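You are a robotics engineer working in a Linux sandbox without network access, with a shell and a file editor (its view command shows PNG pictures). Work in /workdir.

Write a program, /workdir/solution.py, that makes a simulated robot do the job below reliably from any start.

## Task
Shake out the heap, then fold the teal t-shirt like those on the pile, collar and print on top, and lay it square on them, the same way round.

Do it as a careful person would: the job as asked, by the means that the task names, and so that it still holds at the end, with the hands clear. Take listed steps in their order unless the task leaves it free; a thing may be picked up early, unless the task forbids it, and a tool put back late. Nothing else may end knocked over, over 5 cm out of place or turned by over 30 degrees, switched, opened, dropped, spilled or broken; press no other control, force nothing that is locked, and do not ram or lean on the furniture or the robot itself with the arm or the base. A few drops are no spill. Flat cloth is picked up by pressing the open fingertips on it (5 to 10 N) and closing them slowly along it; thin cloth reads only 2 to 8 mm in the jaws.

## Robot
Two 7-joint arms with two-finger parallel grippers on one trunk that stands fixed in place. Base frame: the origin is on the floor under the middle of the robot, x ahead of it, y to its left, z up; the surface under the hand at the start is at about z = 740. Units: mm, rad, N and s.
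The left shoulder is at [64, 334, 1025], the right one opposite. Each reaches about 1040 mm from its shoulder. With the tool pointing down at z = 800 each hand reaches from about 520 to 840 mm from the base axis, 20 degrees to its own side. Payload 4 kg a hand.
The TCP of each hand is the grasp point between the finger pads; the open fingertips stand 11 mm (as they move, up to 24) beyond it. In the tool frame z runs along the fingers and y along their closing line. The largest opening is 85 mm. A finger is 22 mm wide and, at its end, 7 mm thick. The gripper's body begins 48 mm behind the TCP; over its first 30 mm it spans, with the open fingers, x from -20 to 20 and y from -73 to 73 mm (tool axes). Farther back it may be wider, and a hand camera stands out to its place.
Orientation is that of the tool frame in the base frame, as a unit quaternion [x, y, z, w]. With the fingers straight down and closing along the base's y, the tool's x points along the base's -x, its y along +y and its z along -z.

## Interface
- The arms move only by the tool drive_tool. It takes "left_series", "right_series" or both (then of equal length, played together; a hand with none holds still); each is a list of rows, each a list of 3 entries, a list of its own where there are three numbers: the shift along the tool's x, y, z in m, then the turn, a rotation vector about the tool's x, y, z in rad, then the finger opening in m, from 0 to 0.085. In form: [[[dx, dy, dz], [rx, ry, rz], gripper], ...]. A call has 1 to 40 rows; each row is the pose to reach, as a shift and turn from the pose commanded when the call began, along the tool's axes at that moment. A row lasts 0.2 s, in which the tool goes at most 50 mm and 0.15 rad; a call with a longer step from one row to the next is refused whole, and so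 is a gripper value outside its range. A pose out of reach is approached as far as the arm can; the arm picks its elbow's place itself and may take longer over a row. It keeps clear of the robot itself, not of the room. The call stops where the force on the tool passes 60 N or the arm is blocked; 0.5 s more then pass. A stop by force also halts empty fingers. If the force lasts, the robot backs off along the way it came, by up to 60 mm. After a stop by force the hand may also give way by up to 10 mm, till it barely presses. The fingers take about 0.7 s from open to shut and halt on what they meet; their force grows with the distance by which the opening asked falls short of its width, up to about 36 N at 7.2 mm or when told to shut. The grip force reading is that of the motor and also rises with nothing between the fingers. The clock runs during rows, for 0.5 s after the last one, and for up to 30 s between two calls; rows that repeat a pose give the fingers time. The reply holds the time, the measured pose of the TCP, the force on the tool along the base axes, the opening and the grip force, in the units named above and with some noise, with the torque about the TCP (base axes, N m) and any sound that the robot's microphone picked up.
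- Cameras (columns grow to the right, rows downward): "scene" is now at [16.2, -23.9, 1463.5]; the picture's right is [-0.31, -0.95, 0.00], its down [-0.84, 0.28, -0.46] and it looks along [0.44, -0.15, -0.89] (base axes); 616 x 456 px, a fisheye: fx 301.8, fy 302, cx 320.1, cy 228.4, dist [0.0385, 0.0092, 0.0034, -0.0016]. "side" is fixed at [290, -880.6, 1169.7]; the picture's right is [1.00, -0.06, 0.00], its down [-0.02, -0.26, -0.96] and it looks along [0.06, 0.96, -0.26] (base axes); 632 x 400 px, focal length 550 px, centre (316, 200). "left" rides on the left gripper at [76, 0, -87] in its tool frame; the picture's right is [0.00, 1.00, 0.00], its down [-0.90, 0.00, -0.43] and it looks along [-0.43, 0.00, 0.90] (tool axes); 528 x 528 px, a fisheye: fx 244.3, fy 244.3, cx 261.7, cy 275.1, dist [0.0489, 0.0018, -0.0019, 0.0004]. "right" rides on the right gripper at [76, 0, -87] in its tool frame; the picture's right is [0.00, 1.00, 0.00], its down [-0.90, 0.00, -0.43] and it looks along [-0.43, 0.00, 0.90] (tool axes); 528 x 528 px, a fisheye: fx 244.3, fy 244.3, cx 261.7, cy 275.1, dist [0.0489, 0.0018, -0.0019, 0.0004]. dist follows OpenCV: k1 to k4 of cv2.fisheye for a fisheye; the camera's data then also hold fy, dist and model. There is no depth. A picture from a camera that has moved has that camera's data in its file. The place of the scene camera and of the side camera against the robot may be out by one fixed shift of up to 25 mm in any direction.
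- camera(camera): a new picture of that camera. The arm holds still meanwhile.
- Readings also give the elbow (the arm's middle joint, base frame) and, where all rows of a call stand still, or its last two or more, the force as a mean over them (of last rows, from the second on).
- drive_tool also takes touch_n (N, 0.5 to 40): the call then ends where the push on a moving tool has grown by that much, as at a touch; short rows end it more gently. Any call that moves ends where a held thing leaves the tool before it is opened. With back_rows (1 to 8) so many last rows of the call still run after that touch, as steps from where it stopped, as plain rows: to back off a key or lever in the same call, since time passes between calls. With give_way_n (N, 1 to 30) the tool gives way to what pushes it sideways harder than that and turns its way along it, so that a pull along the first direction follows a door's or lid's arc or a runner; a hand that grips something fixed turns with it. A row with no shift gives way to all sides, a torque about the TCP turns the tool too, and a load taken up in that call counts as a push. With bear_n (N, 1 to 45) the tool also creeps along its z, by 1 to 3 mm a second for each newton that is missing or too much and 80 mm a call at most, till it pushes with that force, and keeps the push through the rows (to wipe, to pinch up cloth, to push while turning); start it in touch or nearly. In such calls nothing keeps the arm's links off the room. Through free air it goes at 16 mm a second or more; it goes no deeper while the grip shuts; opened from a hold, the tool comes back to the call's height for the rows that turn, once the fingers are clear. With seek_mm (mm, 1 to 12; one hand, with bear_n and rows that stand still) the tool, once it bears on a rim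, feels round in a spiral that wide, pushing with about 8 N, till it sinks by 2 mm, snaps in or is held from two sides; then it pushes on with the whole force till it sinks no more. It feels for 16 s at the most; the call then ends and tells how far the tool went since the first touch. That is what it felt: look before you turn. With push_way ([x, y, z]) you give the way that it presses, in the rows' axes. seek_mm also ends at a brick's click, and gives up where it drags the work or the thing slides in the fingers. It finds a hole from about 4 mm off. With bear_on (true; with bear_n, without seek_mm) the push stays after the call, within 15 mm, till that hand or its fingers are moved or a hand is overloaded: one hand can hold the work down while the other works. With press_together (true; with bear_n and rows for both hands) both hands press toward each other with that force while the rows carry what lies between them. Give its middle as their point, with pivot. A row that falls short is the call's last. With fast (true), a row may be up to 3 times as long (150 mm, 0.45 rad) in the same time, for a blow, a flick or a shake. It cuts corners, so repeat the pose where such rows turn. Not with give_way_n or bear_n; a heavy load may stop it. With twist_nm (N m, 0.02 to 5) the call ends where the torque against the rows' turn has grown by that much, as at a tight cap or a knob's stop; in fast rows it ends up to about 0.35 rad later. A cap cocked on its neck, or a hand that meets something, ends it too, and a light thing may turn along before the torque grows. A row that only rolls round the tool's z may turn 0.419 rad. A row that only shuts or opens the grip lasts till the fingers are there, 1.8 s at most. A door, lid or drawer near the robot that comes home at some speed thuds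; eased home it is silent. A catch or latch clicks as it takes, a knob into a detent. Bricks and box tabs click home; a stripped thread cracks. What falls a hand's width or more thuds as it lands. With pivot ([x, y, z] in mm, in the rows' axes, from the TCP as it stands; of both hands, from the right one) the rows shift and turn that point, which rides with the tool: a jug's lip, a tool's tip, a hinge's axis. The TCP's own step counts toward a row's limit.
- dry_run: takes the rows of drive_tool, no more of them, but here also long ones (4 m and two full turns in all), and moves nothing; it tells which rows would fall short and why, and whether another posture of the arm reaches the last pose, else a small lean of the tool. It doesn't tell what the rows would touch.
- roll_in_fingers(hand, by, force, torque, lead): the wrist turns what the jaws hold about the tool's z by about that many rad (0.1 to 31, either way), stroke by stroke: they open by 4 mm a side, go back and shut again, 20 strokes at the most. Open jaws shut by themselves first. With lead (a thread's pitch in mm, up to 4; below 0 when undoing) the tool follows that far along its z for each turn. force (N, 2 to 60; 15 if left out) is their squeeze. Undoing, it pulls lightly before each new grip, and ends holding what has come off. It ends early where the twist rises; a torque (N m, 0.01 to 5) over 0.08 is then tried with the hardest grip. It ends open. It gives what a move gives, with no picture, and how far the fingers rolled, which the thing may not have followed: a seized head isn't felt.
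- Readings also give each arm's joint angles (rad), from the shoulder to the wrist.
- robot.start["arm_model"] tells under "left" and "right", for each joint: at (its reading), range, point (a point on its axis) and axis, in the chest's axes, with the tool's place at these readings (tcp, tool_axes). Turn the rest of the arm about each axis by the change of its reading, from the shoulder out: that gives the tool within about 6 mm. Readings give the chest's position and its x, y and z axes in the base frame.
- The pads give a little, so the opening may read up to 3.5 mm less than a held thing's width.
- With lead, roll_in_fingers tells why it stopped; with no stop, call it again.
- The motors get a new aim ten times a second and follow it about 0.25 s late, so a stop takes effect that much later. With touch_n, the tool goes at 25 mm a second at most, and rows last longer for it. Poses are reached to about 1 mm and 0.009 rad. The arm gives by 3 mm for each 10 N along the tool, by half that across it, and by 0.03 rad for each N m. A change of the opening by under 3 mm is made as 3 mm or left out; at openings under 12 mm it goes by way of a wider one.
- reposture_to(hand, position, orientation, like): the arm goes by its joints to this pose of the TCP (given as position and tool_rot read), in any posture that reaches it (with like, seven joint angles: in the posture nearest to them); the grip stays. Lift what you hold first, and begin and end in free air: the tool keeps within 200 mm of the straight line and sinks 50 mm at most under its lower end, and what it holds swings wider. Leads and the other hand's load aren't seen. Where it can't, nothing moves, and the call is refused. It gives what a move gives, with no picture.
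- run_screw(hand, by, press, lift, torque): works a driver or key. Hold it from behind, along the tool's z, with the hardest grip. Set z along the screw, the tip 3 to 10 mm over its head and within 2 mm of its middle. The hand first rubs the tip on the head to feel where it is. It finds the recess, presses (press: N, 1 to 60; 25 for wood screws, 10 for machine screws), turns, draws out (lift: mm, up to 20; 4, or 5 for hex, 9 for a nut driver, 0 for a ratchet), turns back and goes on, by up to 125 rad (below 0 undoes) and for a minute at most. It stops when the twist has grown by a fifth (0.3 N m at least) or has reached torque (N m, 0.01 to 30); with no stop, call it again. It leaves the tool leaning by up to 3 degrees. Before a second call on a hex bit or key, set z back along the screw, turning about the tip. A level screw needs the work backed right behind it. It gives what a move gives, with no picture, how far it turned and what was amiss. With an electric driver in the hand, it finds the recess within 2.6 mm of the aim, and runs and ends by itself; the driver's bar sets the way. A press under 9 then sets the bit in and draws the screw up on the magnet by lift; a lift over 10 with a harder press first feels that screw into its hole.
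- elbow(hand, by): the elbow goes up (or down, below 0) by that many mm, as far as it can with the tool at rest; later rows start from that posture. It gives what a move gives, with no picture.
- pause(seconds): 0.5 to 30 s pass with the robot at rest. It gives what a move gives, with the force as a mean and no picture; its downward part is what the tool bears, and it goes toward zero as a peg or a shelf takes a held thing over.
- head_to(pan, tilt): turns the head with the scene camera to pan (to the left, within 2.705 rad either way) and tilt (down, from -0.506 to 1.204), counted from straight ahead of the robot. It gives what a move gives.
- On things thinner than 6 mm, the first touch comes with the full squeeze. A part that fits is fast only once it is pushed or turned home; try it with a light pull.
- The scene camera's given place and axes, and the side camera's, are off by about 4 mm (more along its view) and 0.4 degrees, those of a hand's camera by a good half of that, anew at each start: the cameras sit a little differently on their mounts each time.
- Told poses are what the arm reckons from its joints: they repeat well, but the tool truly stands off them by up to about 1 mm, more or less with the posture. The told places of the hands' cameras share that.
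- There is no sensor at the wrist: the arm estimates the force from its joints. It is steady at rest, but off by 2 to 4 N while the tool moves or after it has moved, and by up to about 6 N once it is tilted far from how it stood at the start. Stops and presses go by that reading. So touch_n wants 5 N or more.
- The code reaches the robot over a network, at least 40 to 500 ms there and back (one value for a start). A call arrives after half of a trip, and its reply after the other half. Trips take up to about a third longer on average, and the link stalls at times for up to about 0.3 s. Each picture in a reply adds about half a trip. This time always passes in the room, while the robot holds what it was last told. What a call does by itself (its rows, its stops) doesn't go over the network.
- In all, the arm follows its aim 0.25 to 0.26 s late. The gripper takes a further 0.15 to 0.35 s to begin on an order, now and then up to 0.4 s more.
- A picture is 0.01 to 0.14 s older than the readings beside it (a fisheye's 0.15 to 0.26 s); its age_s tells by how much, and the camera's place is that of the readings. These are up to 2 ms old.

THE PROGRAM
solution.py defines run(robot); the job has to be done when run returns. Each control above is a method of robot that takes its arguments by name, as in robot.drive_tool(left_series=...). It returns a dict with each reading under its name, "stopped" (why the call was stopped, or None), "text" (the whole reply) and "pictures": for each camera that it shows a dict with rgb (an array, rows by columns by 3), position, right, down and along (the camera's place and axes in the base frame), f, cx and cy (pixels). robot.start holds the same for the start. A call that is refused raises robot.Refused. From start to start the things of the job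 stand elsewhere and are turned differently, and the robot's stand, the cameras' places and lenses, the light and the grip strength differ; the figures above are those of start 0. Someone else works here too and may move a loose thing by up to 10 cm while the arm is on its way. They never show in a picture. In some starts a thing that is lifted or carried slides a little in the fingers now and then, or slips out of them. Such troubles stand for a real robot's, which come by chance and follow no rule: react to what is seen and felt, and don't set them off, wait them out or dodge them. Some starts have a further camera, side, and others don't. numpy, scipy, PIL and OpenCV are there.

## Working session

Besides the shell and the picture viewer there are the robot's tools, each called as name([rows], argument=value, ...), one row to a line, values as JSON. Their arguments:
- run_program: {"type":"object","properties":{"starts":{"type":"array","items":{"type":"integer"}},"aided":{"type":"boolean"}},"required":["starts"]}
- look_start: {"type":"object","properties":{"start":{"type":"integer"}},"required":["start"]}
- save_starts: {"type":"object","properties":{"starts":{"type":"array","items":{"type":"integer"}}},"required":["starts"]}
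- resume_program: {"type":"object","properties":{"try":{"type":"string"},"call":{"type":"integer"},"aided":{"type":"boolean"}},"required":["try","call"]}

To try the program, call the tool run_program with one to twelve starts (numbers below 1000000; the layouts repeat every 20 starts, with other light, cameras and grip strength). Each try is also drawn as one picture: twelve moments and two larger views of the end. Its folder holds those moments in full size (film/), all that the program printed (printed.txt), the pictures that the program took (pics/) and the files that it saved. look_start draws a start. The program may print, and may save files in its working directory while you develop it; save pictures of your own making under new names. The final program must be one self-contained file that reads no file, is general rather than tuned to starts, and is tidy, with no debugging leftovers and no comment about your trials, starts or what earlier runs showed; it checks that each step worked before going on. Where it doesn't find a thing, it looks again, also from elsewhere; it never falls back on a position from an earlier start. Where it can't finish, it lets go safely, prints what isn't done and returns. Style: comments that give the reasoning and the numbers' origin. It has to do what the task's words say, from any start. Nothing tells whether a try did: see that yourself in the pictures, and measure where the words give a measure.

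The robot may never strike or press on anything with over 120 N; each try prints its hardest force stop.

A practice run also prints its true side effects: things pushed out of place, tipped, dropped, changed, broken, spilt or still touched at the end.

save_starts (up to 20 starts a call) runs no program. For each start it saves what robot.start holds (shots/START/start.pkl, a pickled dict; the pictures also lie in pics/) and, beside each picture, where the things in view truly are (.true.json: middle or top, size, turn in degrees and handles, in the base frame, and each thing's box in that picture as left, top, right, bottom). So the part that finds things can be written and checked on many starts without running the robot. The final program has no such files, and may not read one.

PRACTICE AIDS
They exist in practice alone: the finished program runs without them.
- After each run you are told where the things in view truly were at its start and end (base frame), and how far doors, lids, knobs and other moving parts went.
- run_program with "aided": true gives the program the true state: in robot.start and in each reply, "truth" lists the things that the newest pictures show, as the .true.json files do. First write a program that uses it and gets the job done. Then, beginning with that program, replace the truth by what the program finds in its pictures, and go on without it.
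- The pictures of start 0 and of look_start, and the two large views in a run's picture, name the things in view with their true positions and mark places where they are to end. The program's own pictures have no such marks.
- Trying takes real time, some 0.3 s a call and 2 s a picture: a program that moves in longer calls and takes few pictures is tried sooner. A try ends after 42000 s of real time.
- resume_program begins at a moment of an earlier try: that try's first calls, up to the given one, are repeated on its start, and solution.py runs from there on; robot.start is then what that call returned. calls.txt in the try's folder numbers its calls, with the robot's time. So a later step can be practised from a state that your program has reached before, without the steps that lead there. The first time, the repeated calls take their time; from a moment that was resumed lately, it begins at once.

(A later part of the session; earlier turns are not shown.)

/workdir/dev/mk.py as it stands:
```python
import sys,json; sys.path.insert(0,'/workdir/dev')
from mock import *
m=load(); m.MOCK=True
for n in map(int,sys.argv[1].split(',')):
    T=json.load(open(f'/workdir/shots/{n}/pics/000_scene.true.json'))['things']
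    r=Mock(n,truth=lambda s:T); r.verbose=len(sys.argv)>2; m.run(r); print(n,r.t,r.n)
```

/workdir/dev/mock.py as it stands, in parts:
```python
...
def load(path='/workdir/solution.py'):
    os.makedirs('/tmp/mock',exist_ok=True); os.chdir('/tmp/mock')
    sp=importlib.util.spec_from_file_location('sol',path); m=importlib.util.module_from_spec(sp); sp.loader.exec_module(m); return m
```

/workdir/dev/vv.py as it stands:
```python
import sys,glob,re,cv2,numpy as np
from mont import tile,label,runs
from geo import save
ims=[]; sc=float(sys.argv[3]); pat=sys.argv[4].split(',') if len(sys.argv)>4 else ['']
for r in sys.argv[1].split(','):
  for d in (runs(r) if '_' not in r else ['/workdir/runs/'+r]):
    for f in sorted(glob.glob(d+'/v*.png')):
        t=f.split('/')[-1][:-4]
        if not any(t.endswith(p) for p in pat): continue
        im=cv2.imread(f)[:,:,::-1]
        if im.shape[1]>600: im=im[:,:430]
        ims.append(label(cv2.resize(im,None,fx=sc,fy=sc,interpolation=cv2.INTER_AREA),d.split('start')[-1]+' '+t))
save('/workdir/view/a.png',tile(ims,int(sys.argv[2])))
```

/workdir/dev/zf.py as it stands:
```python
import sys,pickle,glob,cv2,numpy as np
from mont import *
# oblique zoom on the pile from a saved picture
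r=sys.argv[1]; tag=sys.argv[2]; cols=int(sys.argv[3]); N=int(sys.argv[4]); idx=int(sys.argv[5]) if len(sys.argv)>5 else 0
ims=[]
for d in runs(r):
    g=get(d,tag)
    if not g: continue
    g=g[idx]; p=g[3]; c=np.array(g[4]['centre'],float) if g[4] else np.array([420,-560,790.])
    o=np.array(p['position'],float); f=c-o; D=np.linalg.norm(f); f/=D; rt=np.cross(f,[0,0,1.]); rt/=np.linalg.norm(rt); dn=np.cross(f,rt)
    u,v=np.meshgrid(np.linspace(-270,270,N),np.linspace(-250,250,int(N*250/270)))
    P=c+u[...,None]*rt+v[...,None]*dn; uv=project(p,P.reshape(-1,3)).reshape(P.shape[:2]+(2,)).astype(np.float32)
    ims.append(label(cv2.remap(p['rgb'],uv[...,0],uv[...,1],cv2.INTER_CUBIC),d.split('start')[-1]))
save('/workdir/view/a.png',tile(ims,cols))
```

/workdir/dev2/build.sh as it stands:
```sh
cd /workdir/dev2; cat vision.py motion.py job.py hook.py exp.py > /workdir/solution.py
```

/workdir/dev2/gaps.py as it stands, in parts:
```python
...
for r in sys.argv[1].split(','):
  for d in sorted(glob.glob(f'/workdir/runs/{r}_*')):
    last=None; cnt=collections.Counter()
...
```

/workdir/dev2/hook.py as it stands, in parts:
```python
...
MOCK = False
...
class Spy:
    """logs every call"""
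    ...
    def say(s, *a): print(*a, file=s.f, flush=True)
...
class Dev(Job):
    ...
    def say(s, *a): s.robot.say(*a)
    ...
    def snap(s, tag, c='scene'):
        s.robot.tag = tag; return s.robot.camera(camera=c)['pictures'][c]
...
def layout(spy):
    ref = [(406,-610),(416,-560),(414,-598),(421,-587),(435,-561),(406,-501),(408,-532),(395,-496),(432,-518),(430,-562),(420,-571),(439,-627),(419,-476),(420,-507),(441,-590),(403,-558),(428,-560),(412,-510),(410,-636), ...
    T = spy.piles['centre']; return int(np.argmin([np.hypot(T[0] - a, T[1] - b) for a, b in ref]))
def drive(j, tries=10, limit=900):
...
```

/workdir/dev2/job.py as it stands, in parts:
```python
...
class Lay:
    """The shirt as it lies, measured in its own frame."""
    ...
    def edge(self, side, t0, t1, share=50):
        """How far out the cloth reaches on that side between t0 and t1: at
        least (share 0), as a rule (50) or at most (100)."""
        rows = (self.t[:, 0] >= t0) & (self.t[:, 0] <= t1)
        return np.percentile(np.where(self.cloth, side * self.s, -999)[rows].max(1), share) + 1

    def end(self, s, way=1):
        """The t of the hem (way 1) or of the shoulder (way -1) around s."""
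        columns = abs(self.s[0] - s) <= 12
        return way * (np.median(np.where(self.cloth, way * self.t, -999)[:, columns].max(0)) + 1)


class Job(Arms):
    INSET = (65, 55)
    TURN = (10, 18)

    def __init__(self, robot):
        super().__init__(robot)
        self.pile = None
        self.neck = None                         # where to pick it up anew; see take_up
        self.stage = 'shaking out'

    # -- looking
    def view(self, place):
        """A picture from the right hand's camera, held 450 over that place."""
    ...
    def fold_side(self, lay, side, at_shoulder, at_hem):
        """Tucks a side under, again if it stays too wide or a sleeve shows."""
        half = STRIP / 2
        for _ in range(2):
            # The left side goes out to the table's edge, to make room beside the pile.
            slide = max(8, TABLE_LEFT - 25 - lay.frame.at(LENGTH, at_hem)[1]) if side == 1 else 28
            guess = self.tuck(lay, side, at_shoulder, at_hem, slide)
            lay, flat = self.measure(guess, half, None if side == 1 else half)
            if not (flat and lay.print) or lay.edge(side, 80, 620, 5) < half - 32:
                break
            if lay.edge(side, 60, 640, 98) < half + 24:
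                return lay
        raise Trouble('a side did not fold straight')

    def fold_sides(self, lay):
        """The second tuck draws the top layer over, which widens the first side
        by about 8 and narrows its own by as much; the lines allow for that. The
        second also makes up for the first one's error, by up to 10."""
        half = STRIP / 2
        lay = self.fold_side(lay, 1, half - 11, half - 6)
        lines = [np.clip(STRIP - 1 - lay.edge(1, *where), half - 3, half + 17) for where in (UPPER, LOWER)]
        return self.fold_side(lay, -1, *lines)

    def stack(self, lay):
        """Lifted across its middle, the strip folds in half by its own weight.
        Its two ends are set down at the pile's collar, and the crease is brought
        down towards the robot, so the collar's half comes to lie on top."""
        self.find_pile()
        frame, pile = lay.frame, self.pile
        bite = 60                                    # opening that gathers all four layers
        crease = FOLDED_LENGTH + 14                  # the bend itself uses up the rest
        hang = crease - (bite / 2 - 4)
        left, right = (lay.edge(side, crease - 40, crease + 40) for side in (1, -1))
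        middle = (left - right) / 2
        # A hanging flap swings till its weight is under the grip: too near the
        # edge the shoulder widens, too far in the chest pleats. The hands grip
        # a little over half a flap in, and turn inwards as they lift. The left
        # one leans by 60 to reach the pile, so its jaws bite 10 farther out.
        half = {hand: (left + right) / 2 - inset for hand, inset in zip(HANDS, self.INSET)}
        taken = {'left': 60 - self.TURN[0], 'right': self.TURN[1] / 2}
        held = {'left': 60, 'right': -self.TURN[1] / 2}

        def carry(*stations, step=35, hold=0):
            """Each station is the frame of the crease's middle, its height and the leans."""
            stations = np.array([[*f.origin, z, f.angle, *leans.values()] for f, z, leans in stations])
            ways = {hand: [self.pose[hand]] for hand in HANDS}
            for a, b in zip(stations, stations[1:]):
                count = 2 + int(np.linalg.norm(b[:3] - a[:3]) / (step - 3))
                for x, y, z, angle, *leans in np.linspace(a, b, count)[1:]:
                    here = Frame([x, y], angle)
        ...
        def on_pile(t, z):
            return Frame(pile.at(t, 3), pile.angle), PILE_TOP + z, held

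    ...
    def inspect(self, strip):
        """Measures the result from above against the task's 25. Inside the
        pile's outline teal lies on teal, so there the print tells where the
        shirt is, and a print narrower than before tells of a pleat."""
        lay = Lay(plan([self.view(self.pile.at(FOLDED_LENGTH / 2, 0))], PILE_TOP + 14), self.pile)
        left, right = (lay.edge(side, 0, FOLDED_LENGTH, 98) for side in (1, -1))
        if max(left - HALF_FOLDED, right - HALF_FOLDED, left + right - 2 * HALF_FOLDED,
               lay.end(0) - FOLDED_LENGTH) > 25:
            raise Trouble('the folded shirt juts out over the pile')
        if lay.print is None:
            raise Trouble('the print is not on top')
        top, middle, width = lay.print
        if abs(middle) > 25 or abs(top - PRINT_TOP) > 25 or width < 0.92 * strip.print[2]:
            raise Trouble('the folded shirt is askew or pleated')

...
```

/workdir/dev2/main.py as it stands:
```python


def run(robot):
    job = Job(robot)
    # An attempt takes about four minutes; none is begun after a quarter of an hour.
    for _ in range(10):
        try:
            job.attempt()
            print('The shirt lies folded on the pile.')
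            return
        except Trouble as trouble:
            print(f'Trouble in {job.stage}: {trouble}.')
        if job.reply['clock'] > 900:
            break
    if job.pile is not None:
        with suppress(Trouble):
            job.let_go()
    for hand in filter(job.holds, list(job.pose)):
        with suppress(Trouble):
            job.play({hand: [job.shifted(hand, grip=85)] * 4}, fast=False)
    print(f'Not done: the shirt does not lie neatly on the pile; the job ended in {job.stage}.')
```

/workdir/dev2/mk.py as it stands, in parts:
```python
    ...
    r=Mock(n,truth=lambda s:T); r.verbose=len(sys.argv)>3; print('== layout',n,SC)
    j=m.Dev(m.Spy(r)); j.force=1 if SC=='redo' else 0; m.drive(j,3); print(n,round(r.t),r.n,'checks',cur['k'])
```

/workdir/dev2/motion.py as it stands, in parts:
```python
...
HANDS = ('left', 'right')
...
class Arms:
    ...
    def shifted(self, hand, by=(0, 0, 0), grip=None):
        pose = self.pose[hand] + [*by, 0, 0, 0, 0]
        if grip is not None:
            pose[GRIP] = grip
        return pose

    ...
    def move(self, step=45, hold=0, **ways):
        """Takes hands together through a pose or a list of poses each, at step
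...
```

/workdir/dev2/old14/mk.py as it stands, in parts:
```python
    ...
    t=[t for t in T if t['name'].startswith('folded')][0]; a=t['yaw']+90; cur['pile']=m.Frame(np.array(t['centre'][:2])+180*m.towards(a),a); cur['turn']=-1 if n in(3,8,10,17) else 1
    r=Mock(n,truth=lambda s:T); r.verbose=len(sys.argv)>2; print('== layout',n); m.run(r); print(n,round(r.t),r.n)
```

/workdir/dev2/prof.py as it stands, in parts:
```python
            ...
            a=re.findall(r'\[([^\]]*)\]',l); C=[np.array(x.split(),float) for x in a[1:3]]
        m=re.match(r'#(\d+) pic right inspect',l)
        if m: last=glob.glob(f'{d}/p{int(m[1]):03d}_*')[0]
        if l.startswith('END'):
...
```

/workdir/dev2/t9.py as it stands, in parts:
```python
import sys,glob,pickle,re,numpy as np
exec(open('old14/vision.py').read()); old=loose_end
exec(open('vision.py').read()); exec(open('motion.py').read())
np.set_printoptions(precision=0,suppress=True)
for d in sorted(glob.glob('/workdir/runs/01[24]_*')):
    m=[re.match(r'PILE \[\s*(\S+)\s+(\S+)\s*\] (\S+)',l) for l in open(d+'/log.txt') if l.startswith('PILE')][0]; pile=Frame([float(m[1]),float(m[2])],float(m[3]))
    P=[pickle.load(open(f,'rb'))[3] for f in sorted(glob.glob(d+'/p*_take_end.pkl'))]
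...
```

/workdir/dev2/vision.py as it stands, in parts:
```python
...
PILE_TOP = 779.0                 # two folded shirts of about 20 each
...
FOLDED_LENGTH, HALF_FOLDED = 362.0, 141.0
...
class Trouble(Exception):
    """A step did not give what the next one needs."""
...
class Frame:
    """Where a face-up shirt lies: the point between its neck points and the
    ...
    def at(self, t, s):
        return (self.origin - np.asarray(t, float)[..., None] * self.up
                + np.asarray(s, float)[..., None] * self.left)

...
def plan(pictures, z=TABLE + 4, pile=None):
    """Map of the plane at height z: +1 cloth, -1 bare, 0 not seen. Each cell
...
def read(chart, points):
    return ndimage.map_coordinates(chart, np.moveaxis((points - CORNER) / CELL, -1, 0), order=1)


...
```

```bash
cd /workdir/dev2 && python3 prof.py 017; grep -h -E "^LAY|TROUBLE|TEXT" /workdir/runs/017_start85/log.txt | cut -c1-220; cd ../dev && python3 vv.py 017 4 0.85 _final
```

```text
80 nominal | strip L [131. 131. 137.] R [145. 141. 149.] | final L [143. 143. 141.] 133 R [139. 142. 139.] 138 | flare 6 fold -1 t [352. 352.] col 21 pr [152.  12. 172.] 821.0
81 nominal | strip L [135. 137. 137.] R [143. 145. 153.] | final L [153. 155. 149.] 140 R [131. 141. 141.] 133 | flare 6 fold -9 t [357. 355.] col 19 pr [156.   6. 176.] 818.0
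82 nominal | strip L [133. 139. 147.] R [137. 137. 139.] | final L [148. 147. 145.] 136 R [133. 135. 137.] 140 | flare 11 fold 0 t [351. 354.] col 21 pr [150.   1. 178.] 823.0
83 nominal | strip L [133. 137. 141.] R [145. 145. 145.] | final L [143. 143. 143.] 139 R [145. 145. 140.] 140 | flare 10 fold -3 t [362. 355.] col 19 pr [148.   0. 172.] 818.0
84 nominal | strip L [131. 129. 131.] R [143. 149. 153.] | final L [147. 147. 141.] 137 R [135. 135. 131.] 138 | flare 8 fold -3 t [360. 349.] col 21 pr [148.   6. 172.] 820.0
86 nominal | strip L [131. 123. 133.] R [147. 143. 147.] | final L [151. 147. 143.] 126 R [139. 139. 135.] 134 | flare 12 fold -6 t [360. 355.] col 19 pr [150.  11. 178.] 821.0
87 nominal | strip L [131. 137. 147.] R [147. 143. 145.] | final L [155. 156. 151.] 134 R [136. 139. 135.] 138 | flare 13 fold -8 t [352. 359.] col 19 pr [156.  -2. 168.] 822.0
88 nominal | strip L [145. 147. 145.] R [131. 139. 147.] | final L [155. 157. 150.] 139 R [137. 141. 143.] 142 | flare 16 fold -5 t [353. 356.] col 19 pr [158.   1. 170.] 818.0
89 nominal | strip L [133. 131. 133.] R [149. 141. 147.] | final L [151. 149. 141.] 127 R [153. 147. 147.] 129 | flare 22 fold -16 t [355. 360.] col 23 pr [158.   2. 177.] 820.0
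90 nominal | strip L [131. 135. 137.] R [143. 147. 155.] | final L [153. 151. 148.] 145 R [131. 139. 135.] 137 | flare 10 fold 0 t [359. 345.] col 25 pr [156.   6. 172.] 824.0
91 nominal | strip L [135. 133. 137.] R [141. 141. 153.] | final L [153. 155. 151.] 136 R [131. 131. 135.] 134 | flare 8 fold -3 t [363. 344.] col 23 pr [156.  12. 176.] 825.0
LAY A [ 923.7 -123.2] -1.4 True l [219. 311. 245. 245. 247. 249.] r [233. 277. 227. 227. 227. 227.] end [673. 673. 671.] print [162.    6.8 165.5]
LAY B [926.4  -5.9] -2.5 True l [123. 121. 121. 123. 121. 123.] r [227. 305. 231. 229. 229. 231.] end [697. 687. 685.] print [162.   6. 168.]
LAY C [924.5 -29. ] -2.1 True l [127. 125. 121. 125. 125. 127.] r [155. 153. 151. 151. 157. 163.] end [695. 691. 691.] print [162.   6. 172.]
LAY C [918.3 -58.3] -2.0 True l [125. 123. 121. 125. 123. 127.] r [153. 151. 151. 153. 159. 171.] end [693. 687. 689.] print [162.  -1. 174.]
TROUBLE folding a side did not fold straight 217.6
```

View /workdir/view/a.png

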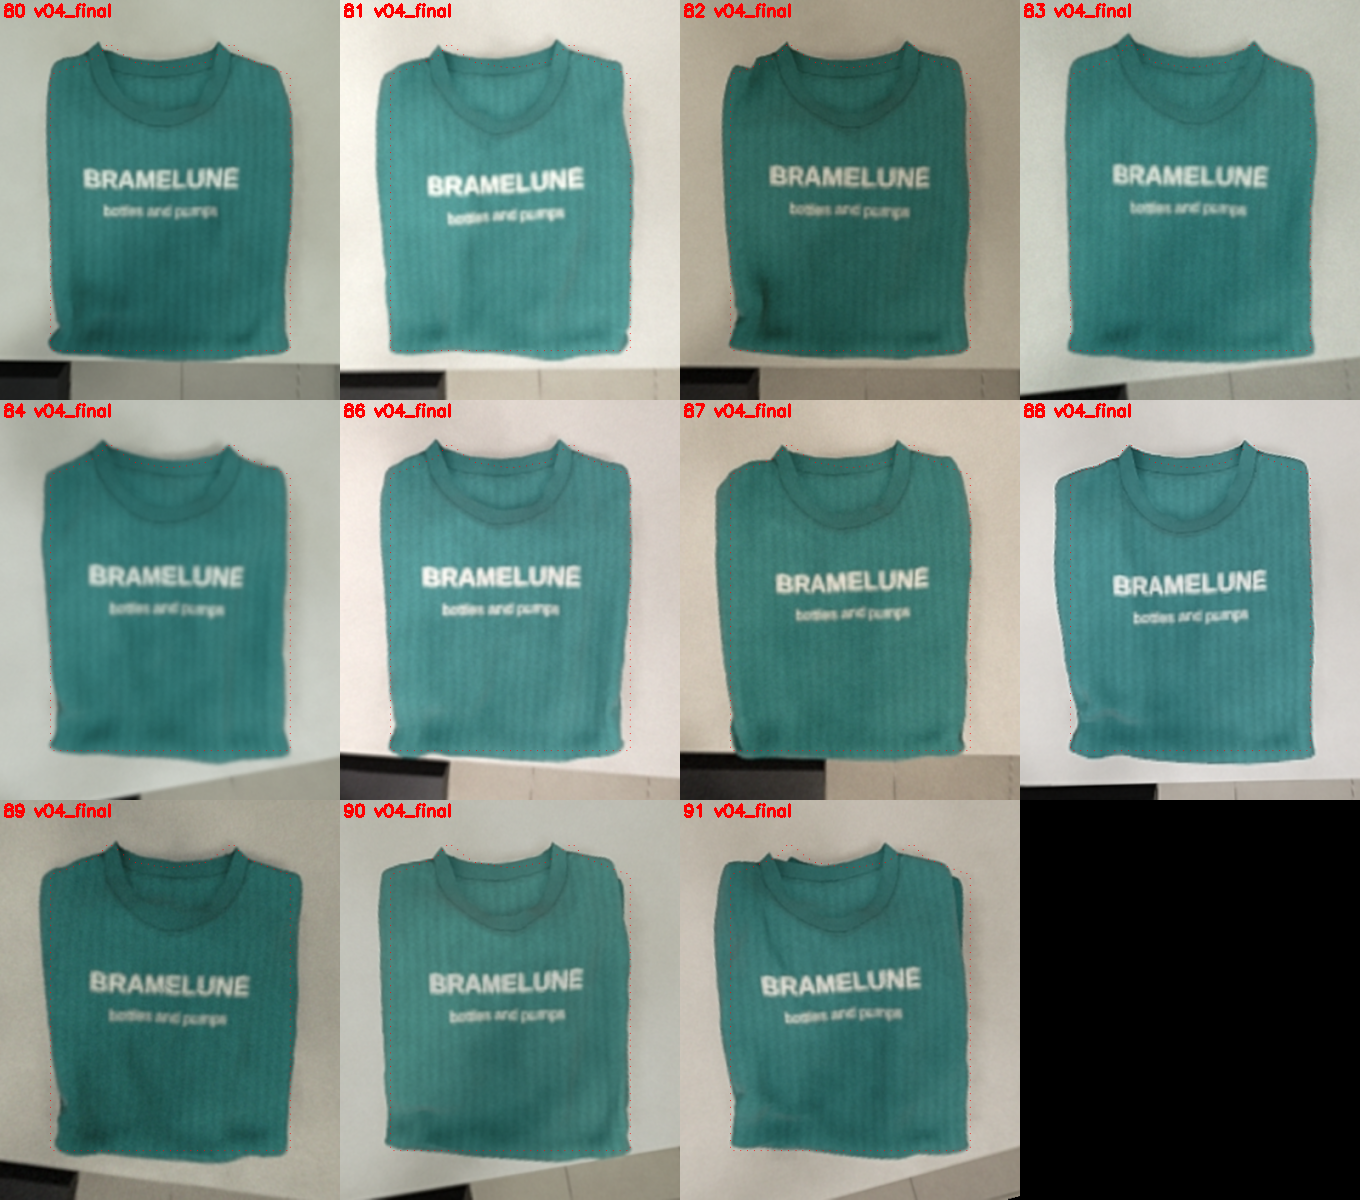

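```bash
cd /workdir/dev && python3 zf.py 017 scene_final 4 360 && cp ../view/a.png ../view/b.png && python3 vv.py 017_start85 4 0.8 _A,_B,_C; cd ../dev2; grep -h -E "^LAY" /workdir/runs/017_*/log.txt | cut -c1-200
```

```text
LAY A [ 916.2 -153.6] -0.6 True l [221. 301. 249. 249. 249. 247.] r [225. 277. 229. 229. 229. 229.] end [669. 667. 667.] print [160.   8. 168.]
LAY B [917.8   4.6] -1.9 True l [129. 127. 127. 127. 127. 127.] r [225. 323. 231. 231. 233. 235.] end [693. 687. 681.] print [162.   7. 170.]
LAY C [915.4 -19.9] -1.2 True l [131. 129. 129. 131. 133. 137.] r [145. 141. 139. 141. 147. 149.] end [687. 687. 693.] print [160.   4. 172.]
LAY A [ 919.8 -161.7] -2.9 True l [215. 297. 243. 241. 241. 239.] r [227. 287. 235. 235. 235. 235.] end [677. 673. 669.] print [162.   3. 170.]
LAY B [927.9 -23.3] -3.5 True l [129. 131. 131. 131. 131. 131.] r [223. 349. 235. 235. 235. 237.] end [699. 685. 683.] print [166.   4. 176.]
LAY C [927.3 -43.5] -3.8 True l [135. 137. 135. 137. 137. 137.] r [143. 143. 145. 145. 147. 153.] end [697. 683. 689.] print [164.  -2. 172.]
LAY A [ 921. -135.] 0.1 True l [229. 297. 243. 241. 241. 239.] r [237. 301. 241. 241. 239. 239.] end [667. 667. 669.] print [158.   2. 172.]
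LAY B [924.4  15.1] -0.6 True l [131. 129. 131. 131. 131. 129.] r [241. 323. 243. 245. 245. 245.] end [695. 687. 679.] print [162.   2. 176.]
LAY C [921.7 -15.4] 0.1 True l [133. 135. 137. 139. 143. 147.] r [137. 135. 135. 137. 139. 139.] end [685. 689. 697.] print [160.   3. 170.]
LAY A [ 913.7 -169.5] -3.2 True l [223. 295. 245. 243. 243. 239.] r [233. 289. 241. 239. 239. 239.] end [673. 671. 665.] print [160.   1. 174.]
LAY B [924.4 -29.2] -4.3 True l [131. 131. 131. 131. 131. 131.] r [229. 331. 235. 237. 237. 241.] end [695. 689. 683.] print [162.   5. 170.]
LAY C [922.8 -49.5] -4.1 True l [133. 133. 133. 137. 139. 141.] r [145. 141. 143. 145. 145. 145.] end [691. 685. 695.] print [160.   0. 172.]
LAY A [ 923.7 -128.6] -1.1 True l [223. 295. 247. 243. 243. 245.] r [239. 287. 235. 235. 235. 237.] end [669. 669. 669.] print [158.   4. 172.]
LAY B [925.4   1.1] -2.3 True l [127. 127. 125. 127. 127. 127.] r [237. 341. 235. 235. 237. 239.] end [687. 675. 675.] print [158.   2. 172.]
LAY C [924.9 -21.3] -2.7 True l [131. 127. 125. 129. 129. 131.] r [143. 139. 143. 149. 149. 153.] end [683. 677. 687.] print [158.  -1. 174.]
LAY A [ 923.7 -123.2] -1.4 True l [219. 311. 245. 245. 247. 249.] r [233. 277. 227. 227. 227. 227.] end [673. 673. 671.] print [162.    6.8 165.5]
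LAY B [926.4  -5.9] -2.5 True l [123. 121. 121. 123. 121. 123.] r [227. 305. 231. 229. 229. 231.] end [697. 687. 685.] print [162.   6. 168.]
LAY C [924.5 -29. ] -2.1 True l [127. 125. 121. 125. 125. 127.] r [155. 153. 151. 151. 157. 163.] end [695. 691. 691.] print [162.   6. 172.]
LAY C [918.3 -58.3] -2.0 True l [125. 123. 121. 125. 123. 127.] r [153. 151. 151. 153. 159. 171.] end [693. 687. 689.] print [162.  -1. 174.]
LAY A [905.9 -82.9] 2.3 True l [221. 291. 251. 251. 253. 255.] r [229. 289. 227. 227. 227. 227.] end [655. 667. 675.] print [162.   4. 168.]
LAY B [903.1  50.1] 2.0 True l [127. 123. 121. 123. 125. 125.] r [227. 341. 233. 229. 229. 227.] end [683. 673. 681.] print [162.   3. 170.]
LAY C [903.5  30. ] 2.5 True l [131. 131. 127. 123. 129. 133.] r [147. 143. 139. 143. 145. 147.] end [685. 683. 697.] print [161.6   1.  174. ]
LAY A [ 926.2 -100.9] 0.2 True l [219. 287. 243. 241. 239. 239.] r [229. 289. 235. 233. 233. 235.] end [683. 677. 673.] print [164.  -1. 166.]
LAY B [929.7  14.5] -1.0 True l [131. 131. 131. 131. 133. 131.] r [237. 303. 239. 239. 241. 247.] end [697. 691. 683.] print [166.   1. 170.]
LAY C [925.2  -3.7] -0.5 True l [131. 133. 135. 137. 141. 147.] r [147. 141. 141. 143. 147. 145.] end [689. 691. 685.] print [160.  -7. 174.]
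LAY A [911.3 -88.6] 1.2 True l [189. 263. 235. 237. 239. 243.] r [239. 293. 235. 237. 235. 239.] end [667. 665. 663.] print [160.  -5. 166.]
LAY B [909.7  23.7] 1.3 True l [135. 141. 141. 141. 141. 139.] r [227. 301. 231. 229. 225. 227.] end [685. 679. 671.] print [164.   6. 172.]
LAY C [912.7  -7.7] 0.1 True l [145. 149. 149. 147. 147. 145.] r [131. 133. 133. 139. 143. 147.] end [687. 687. 687.] print [164.   3. 174.]
LAY A [ 926.6 -126.4] 0.3 True l [225. 295. 251. 253. 253. 255.] r [231. 289. 233. 231. 225. 221.] end [677. 675. 673.] print [164.   5. 170.]
LAY B [926.7  17.9] -0.4 True l [129. 127. 125. 127. 127. 127.] r [235. 309. 237. 231. 229. 231.] end [703. 691. 683.] print [166.   1. 174.]
LAY C [923.3  -3.3] 0.5 True l [133. 131. 127. 131. 131. 133.] r [149. 145. 143. 141. 145. 147.] end [693. 691. 699.] print [164.   0. 176.]
LAY A [ 915.7 -158.5] -3.0 True l [223. 309. 245. 243. 241. 239.] r [233. 265. 239. 239. 237. 239.] end [667. 663. 655.] print [158.    3.8 171.6]
LAY B [927.1 -25.4] -4.2 True l [129. 131. 131. 129. 129. 125.] r [237. 343. 239. 241. 243. 247.] end [695. 681. 675.] print [162.   5. 170.]
LAY C [924.7 -50.3] -4.3 True l [131. 137. 135. 135. 137. 137.] r [143. 141. 143. 147. 151. 155.] end [695. 683. 691.] print [162.  -1. 170.]
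LAY A [ 911.4 -128.4] 0.0 True l [217. 297. 245. 245. 245. 243.] r [219. 267. 231. 231. 233. 239.] end [665. 671. 669.] print [164.   4. 168.]
LAY B [908.1  13.3] -1.0 True l [129. 129. 127. 129. 129. 125.] r [225. 335. 231. 231. 235. 239.] end [681. 679. 669.] print [162.    5.9 168.2]
LAY C [910.1 -12.5] -0.9 True l [135. 131. 129. 133. 135. 137.] r [141. 137. 139. 141. 145. 153.] end [687. 685. 689.] print [162.   4. 168.]
```

View /workdir/view/b.png

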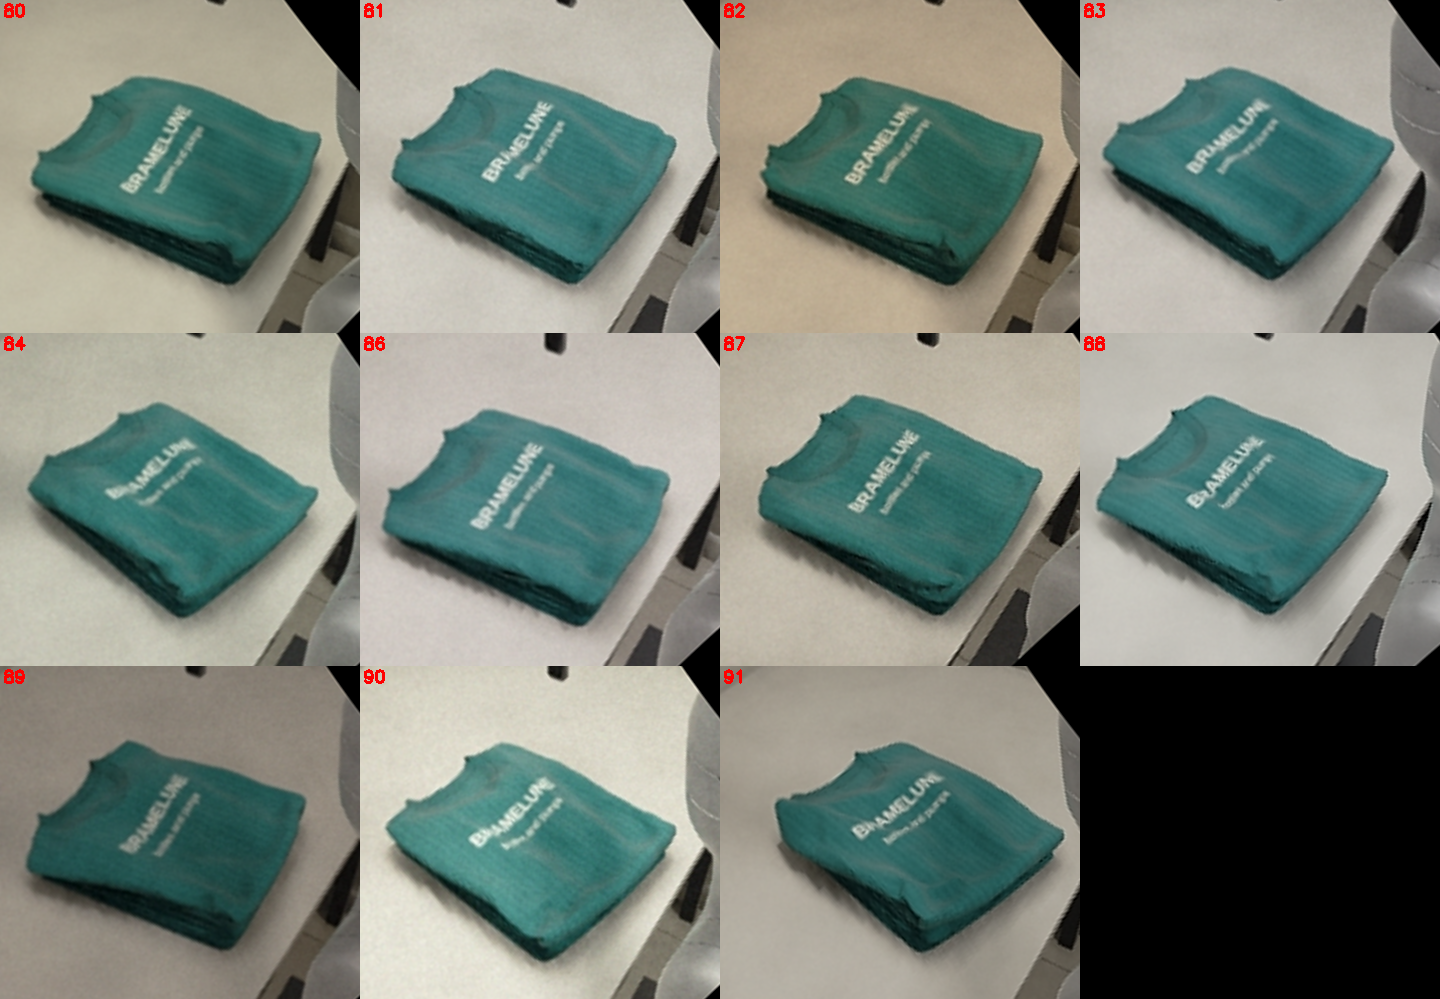

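View /workdir/view/a.png

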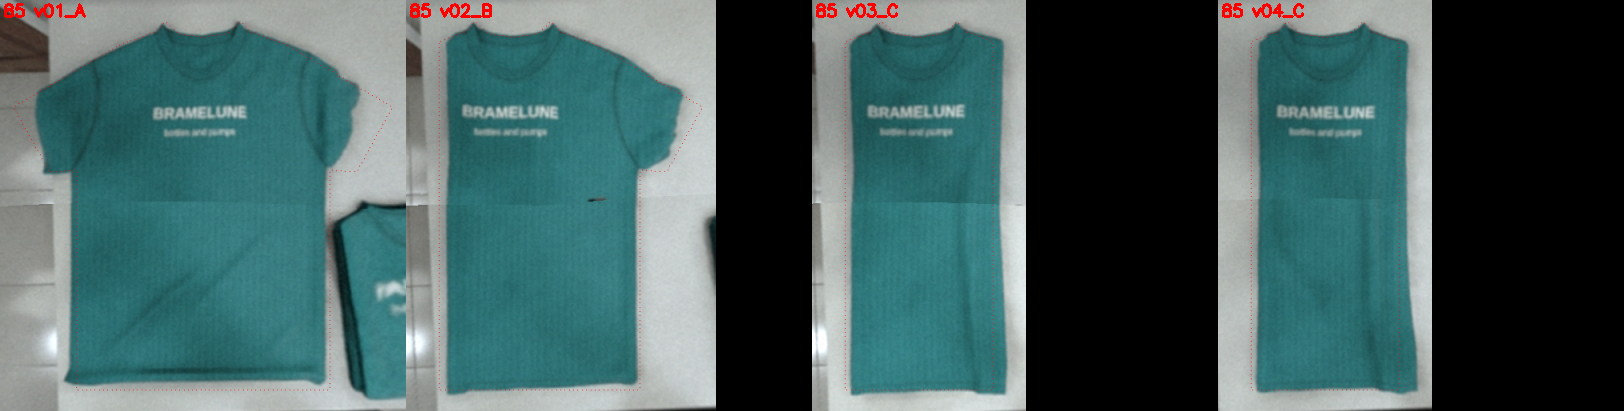

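```bash
cd /workdir/dev2 && grep -h "^END\|^PILE" /workdir/runs/017_start8[0-3]/log.txt | cut -c1-260; python3 - <<'E'
import pickle,glob
g=pickle.load(open(glob.glob('/workdir/runs/017_start81/p*_scene_final.pkl')[0],'rb'))
print(g[4]); print(g[5])
E
grep -h "TEXT" /workdir/runs/017_*/log.txt | cut -c1-200 | sort | uniq -c | sort -rn | head -20
```

```text
PILE [ 584.2 -606.4] 0.6 true centre at [178.2  -0.7] 0.4
PILE [ 583.8 -607.2] 0.6 true centre at [177.8   0.1] 0.4
END corners [[352.0, 133.0], [352.0, -138.0], [27.0, -129.0], [22.0, 141.0]] own [[85.0, 26.0], [106.0, -84.0], [100.0, -8.0], [109.0, 7.0]] neck [12.6 16.3] top 821.0 0.29
PILE [ 596.9 -566. ] -1.7 true centre at [181.    0.7] 0.7
PILE [ 597.  -564.4] -0.6 true centre at [181.    2.5] -0.4
END corners [[357.0, 140.0], [355.0, -133.0], [23.0, -130.0], [38.0, 150.0]] own [[66.0, 84.0], [94.0, -62.0], [122.0, -35.0], [129.0, 63.0]] neck [13.2 19.3] top 818.0 0.3
PILE [ 594.2 -594.2] 0.3 true centre at [180.2  -2.9] -0.3
PILE [ 594.2 -594.2] 0.3 true centre at [180.2  -2.9] -0.3
END corners [[351.0, 136.0], [354.0, -140.0], [22.0, -131.0], [29.0, 131.0]] own [[88.0, 45.0], [102.0, -55.0], [113.0, -8.0], [131.0, 20.0]] neck [15.2  3.3] top 823.0 0.29
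PILE [ 600.7 -606.4] -6.2 true centre at [180.8  -0.1] 0.2
PILE [ 600.7 -606.8] -6.2 true centre at [180.8   0.3] 0.2
END corners [[362.0, -140.0], [28.0, -135.0], [26.0, 142.0], [355.0, 139.0]] own [[78.0, 36.0], [96.0, -56.0], [107.0, -7.0], [111.0, 17.0]] neck [13.8  0.3] top 818.0 0.3
{'name': 'teal t-shirt', 'centre': [394.0, -555.0, 794.0], 'corners': [[241.0, -421.0, 803.0], [241.0, -694.0, 791.0], [573.0, -694.0, 792.0], [561.0, -414.0, 795.0]], 'top_z': 818.0, 'own_corners': [[532.0, -480.0, 793.0], [502.0, -625.0, 783.0], [475.0, -598.0, 791.0], [469.0, -500.0, 784.0]], 'lies_open': 0.3, 'neck': [584.0, -545.0, 781.0]}
{'name': 'folded teal t-shirt', 'centre': [416.0, -560.0, 769.0], 'size': [286.0, 372.0, 20.0], 'yaw': -91.0, 'tilt': 0, 'foot_top_z': [760.0, 779.0]}
```

```bash
cd /workdir/dev2 && mkdir -p old17 && cp vision.py motion.py job.py main.py old17/ && python3 - <<'E'
s=open('job.py').read()
s=s.replace("""    INSET = (65, 55)
    TURN = (10, 18)

""","")
s=s.replace("""            if not (flat and lay.print) or lay.edge(side, 80, 620, 5) < half - 32:
                break
            if lay.edge(side, 60, 640, 98) < half + 24:
                return lay
""","""            if not (flat and lay.print) or lay.edge(side, 80, 620, 5) < min(at_shoulder, at_hem) - 25:
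                break
            if lay.edge(side, 60, 640, 98) < max(at_shoulder, at_hem) + 24:
                return lay
""")
s=s.replace('''        """The second tuck draws the top layer over, which widens the first side
        by about 8 and narrows its own by as much; the lines allow for that. The
        second also makes up for the first one's error, by up to 10."""''',
'''        """The first side is made narrower, as the second tuck and the lift both
        draw some of it out again. The second side makes up the strip's width, as
        far as that leaves the collar in the middle."""''')
s=s.replace("crease = FOLDED_LENGTH + 14                  # the bend itself uses up the rest","crease = FOLDED_LENGTH + 18                  # the bend itself uses up the rest")
s=s.replace("""        half = {hand: (left + right) / 2 - inset for hand, inset in zip(HANDS, self.INSET)}
        taken = {'left': 60 - self.TURN[0], 'right': self.TURN[1] / 2}
        held = {'left': 60, 'right': -self.TURN[1] / 2}
""","""        half = {'left': (left + right) / 2 - 65, 'right': (left + right) / 2 - 55}
        taken, held = {'left': 50, 'right': 9}, {'left': 60, 'right': -9}
        # That lean also swings the hanging collar 6 to the left; the aim allows for it.
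        goal = Frame(pile.at(0, -3), pile.angle - 1)
""")
s=s.replace("return Frame(pile.at(t, 3), pile.angle), PILE_TOP + z, held","return Frame(goal.at(t, 0), goal.angle), PILE_TOP + z, held")
s=s.replace('''        """Measures the result from above against the task's 25. Inside the
        pile's outline teal lies on teal, so there the print tells where the
        shirt is, and a print narrower than before tells of a pleat."""''',
'''        """Measures the result from above against the task's 25 and 15. Inside
        the pile's outline teal lies on teal, so there the print tells where the
        shirt is, and a print narrower than before tells of a pleat."""''')
s=s.replace("""            raise Trouble('the folded shirt juts out over the pile')
""","""            raise Trouble('the folded shirt juts out over the pile')
        if max(left - lay.edge(1, 40, 340), right - lay.edge(-1, 40, 340)) > 15:
            raise Trouble('a part of the folded shirt sticks out')
""")
open('job.py','w').write(s)
E
cat > t10.py <<'E'
import sys,glob,pickle,re,numpy as np
exec(open('vision.py').read()); exec(open('motion.py').read()); exec(open('job.py').read())
for r in sys.argv[1].split(','):
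  for d in sorted(glob.glob(f'/workdir/runs/{r}_*')):
    for l in open(d+'/log.txt'):
        if l.startswith('PILE'):
            m=re.match(r'PILE \[\s*(\S+)\s+(\S+)\s*\] (\S+)',l); pile=Frame([float(m[1]),float(m[2])],float(m[3]))
        m=re.match(r'#(\d+) pic right inspect',l)
        if m:
            pic=pickle.load(open(glob.glob(f'{d}/p{int(m[1]):03d}_*')[0],'rb'))[3]
            L=Lay(plan([pic],PILE_TOP+14),pile)
            print(d[-11:],[(L.edge(s,0,362,98),round(L.edge(s,0,362,98)-L.edge(s,40,340))) for s in (1,-1)],L.end(0))
E
python3 t10.py 017,014 | sed 's/np.float64//g'
```

```text
017_start80 [((143.0), 2), ((143.0), 4)] 373.0
017_start81 [((155.0), 4), ((141.76), 3)] 363.0
017_start82 [((149.0), 4), ((137.76), 3)] 369.0
017_start83 [((145.0), 2), ((147.0), 6)] 373.0
017_start84 [((149.0), 6), ((137.0), 4)] 369.0
017_start86 [((151.0), 6), ((139.0), 2)] 371.0
017_start87 [((157.0), 6), ((141.0), 6)] 371.0
017_start88 [((157.0), 4), ((143.0), 2)] 375.0
017_start89 [((151.0), 8), ((153.0), 6)] 371.0
017_start90 [((153.0), 4), ((139.0), 4)] 369.0
017_start91 [((157.0), 6), ((137.0), 2)] 367.0
014_start60 [((137.0), 6), ((141.0), 6)] 369.0
014_start63 [((141.0), 10), ((141.0), 4)] 363.0
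014_start71 [((143.0), 6), ((137.0), 2)] 369.0
014_start72 [((139.0), 10), ((135.0), 4)] 369.0
014_start73 [((151.0), 10), ((149.0), 8)] 369.0
014_start74 [((141.0), 4), ((147.0), 10)] 365.0
014_start76 [((143.0), 6), ((135.0), 2)] 365.0
014_start77 [((159.0), 12), ((139.0), 4)] 365.0
014_start78 [((151.0), 6), ((141.0), 6)] 359.0
014_start79 [((159.0), 10), ((137.0), 6)] 371.0
```

```bash
cd /workdir/dev2 && sed -i 's/# That lean also swings the hanging collar 6 to the left; the aim allows for it./# Carried like this the collar lands about 6 to the left; the aim allows for it./' job.py && cat > exp.py <<'E'
class Inject(Dev):
    """makes one thing go wrong once"""
    plan_ = None; counts = {}
    def slip(s, *hands):
        s.say('SLIP', hands)
        s.move(hold=3, **{h: s.shifted(h, grip=40) for h in hands}); s.move(hold=3, **{h: s.shifted(h, grip=0) for h in hands})
    def check_hold(s, *hands):
        st = [f.name for f in traceback.extract_stack()[:-1]]
        key = st[-2] + '/' + st[-1] if st[-1] in ('shake', 'pinch') else st[-1]
        s.counts[key] = s.counts.get(key, 0) + 1
        if s.plan_ and s.plan_[0] == 'slip' and s.plan_[1:3] == (key, s.counts[key]):
            p, s.plan_ = s.plan_, None; s.slip(*p[3])
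            if MOCK: raise Trouble('mock slip')
        Job.check_hold(s, *hands)
    def fold_sides(s, lay):
        if s.plan_ == ('flat',): s.plan_ = None; raise Trouble('forced when flat')
        r = super().fold_sides(lay)
        if s.plan_ == ('strip',): s.plan_ = None; raise Trouble('forced as strip')
        return r
    def lay_by_sleeves(s): s.say('BY SLEEVES'); super().lay_by_sleeves(); s.snap('laid')
    def lay_by_hem(s): s.say('BY HEM'); r = super().lay_by_hem(); s.snap('laid'); return r
    def let_go(s): super().let_go(); s.snap('letgo')
PLANS = {12: ('redo',), 13: ('redo',), 11: ('redo',), 14: ('strip',), 15: ('strip',), 16: ('flat',),
         17: ('slip', 'lay_by_hem/shake', 1, ('left',)), 18: ('slip', 'lay_by_hem/shake', 1, ('right',)),
         19: ('slip', 'lay_by_sleeves/shake', 1, HANDS), 0: ('slip', 'stack', 1, ('left',)),
         3: ('slip', 'take_lowest', 2, ('right',)), 5: ('slip', 'take_lowest/shake', 1, ('right',))}
def run(robot):
    spy = Spy(robot); j = Inject(spy); V = layout(spy); j.counts = {}
    j.plan_ = PLANS.get(V); j.force = int(j.plan_ == ('redo',))
    j.say('variant', V, j.plan_)
    drive(j, 4, 520)
E
sh build.sh; cat > mk2.py <<'E'
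import re
src=open('/workdir/dev2/mk.py').read().replace("j=m.Dev(m.Spy(r)); j.force=1 if SC=='redo' else 0; m.drive(j,3); print(n,round(r.t),r.n,'checks',cur['k'])","m.run(r); print(n,round(r.t),r.n)")
exec(src)
E
python3 mk2.py 12,14,16,17,18,19,0,3,5 | cut -c1-200
```

```text
== layout 12 nominal
trouble laying on the pile forced
done at attempt 2
12 354 186
== layout 14 nominal
trouble folding forced as strip
done at attempt 2
14 328 172
== layout 16 nominal
trouble folding forced when flat
done at attempt 2
16 284 148
== layout 17 nominal
trouble shaking out mock slip
done at attempt 2
17 279 148
== layout 18 nominal
trouble shaking out mock slip
done at attempt 2
18 284 149
== layout 19 nominal
trouble shaking out mock slip
done at attempt 2
19 260 136
== layout 0 nominal
trouble laying on the pile mock slip
done at attempt 2
0 356 188
== layout 3 nominal
trouble shaking out mock slip
done at attempt 2
3 239 123
== layout 5 nominal
trouble shaking out mock slip
['drive', 'attempt', 'let_go', 'let_go'] call 23: err 13 dq 0.52 clear [381. 232.] [-0.3  0.2 -0.   1.6  0.   1.4 -0. ] [ 0.2  0.1 -0.   0.6 -0.   0.6  0. ]
done at attempt 2
5 225 118
```

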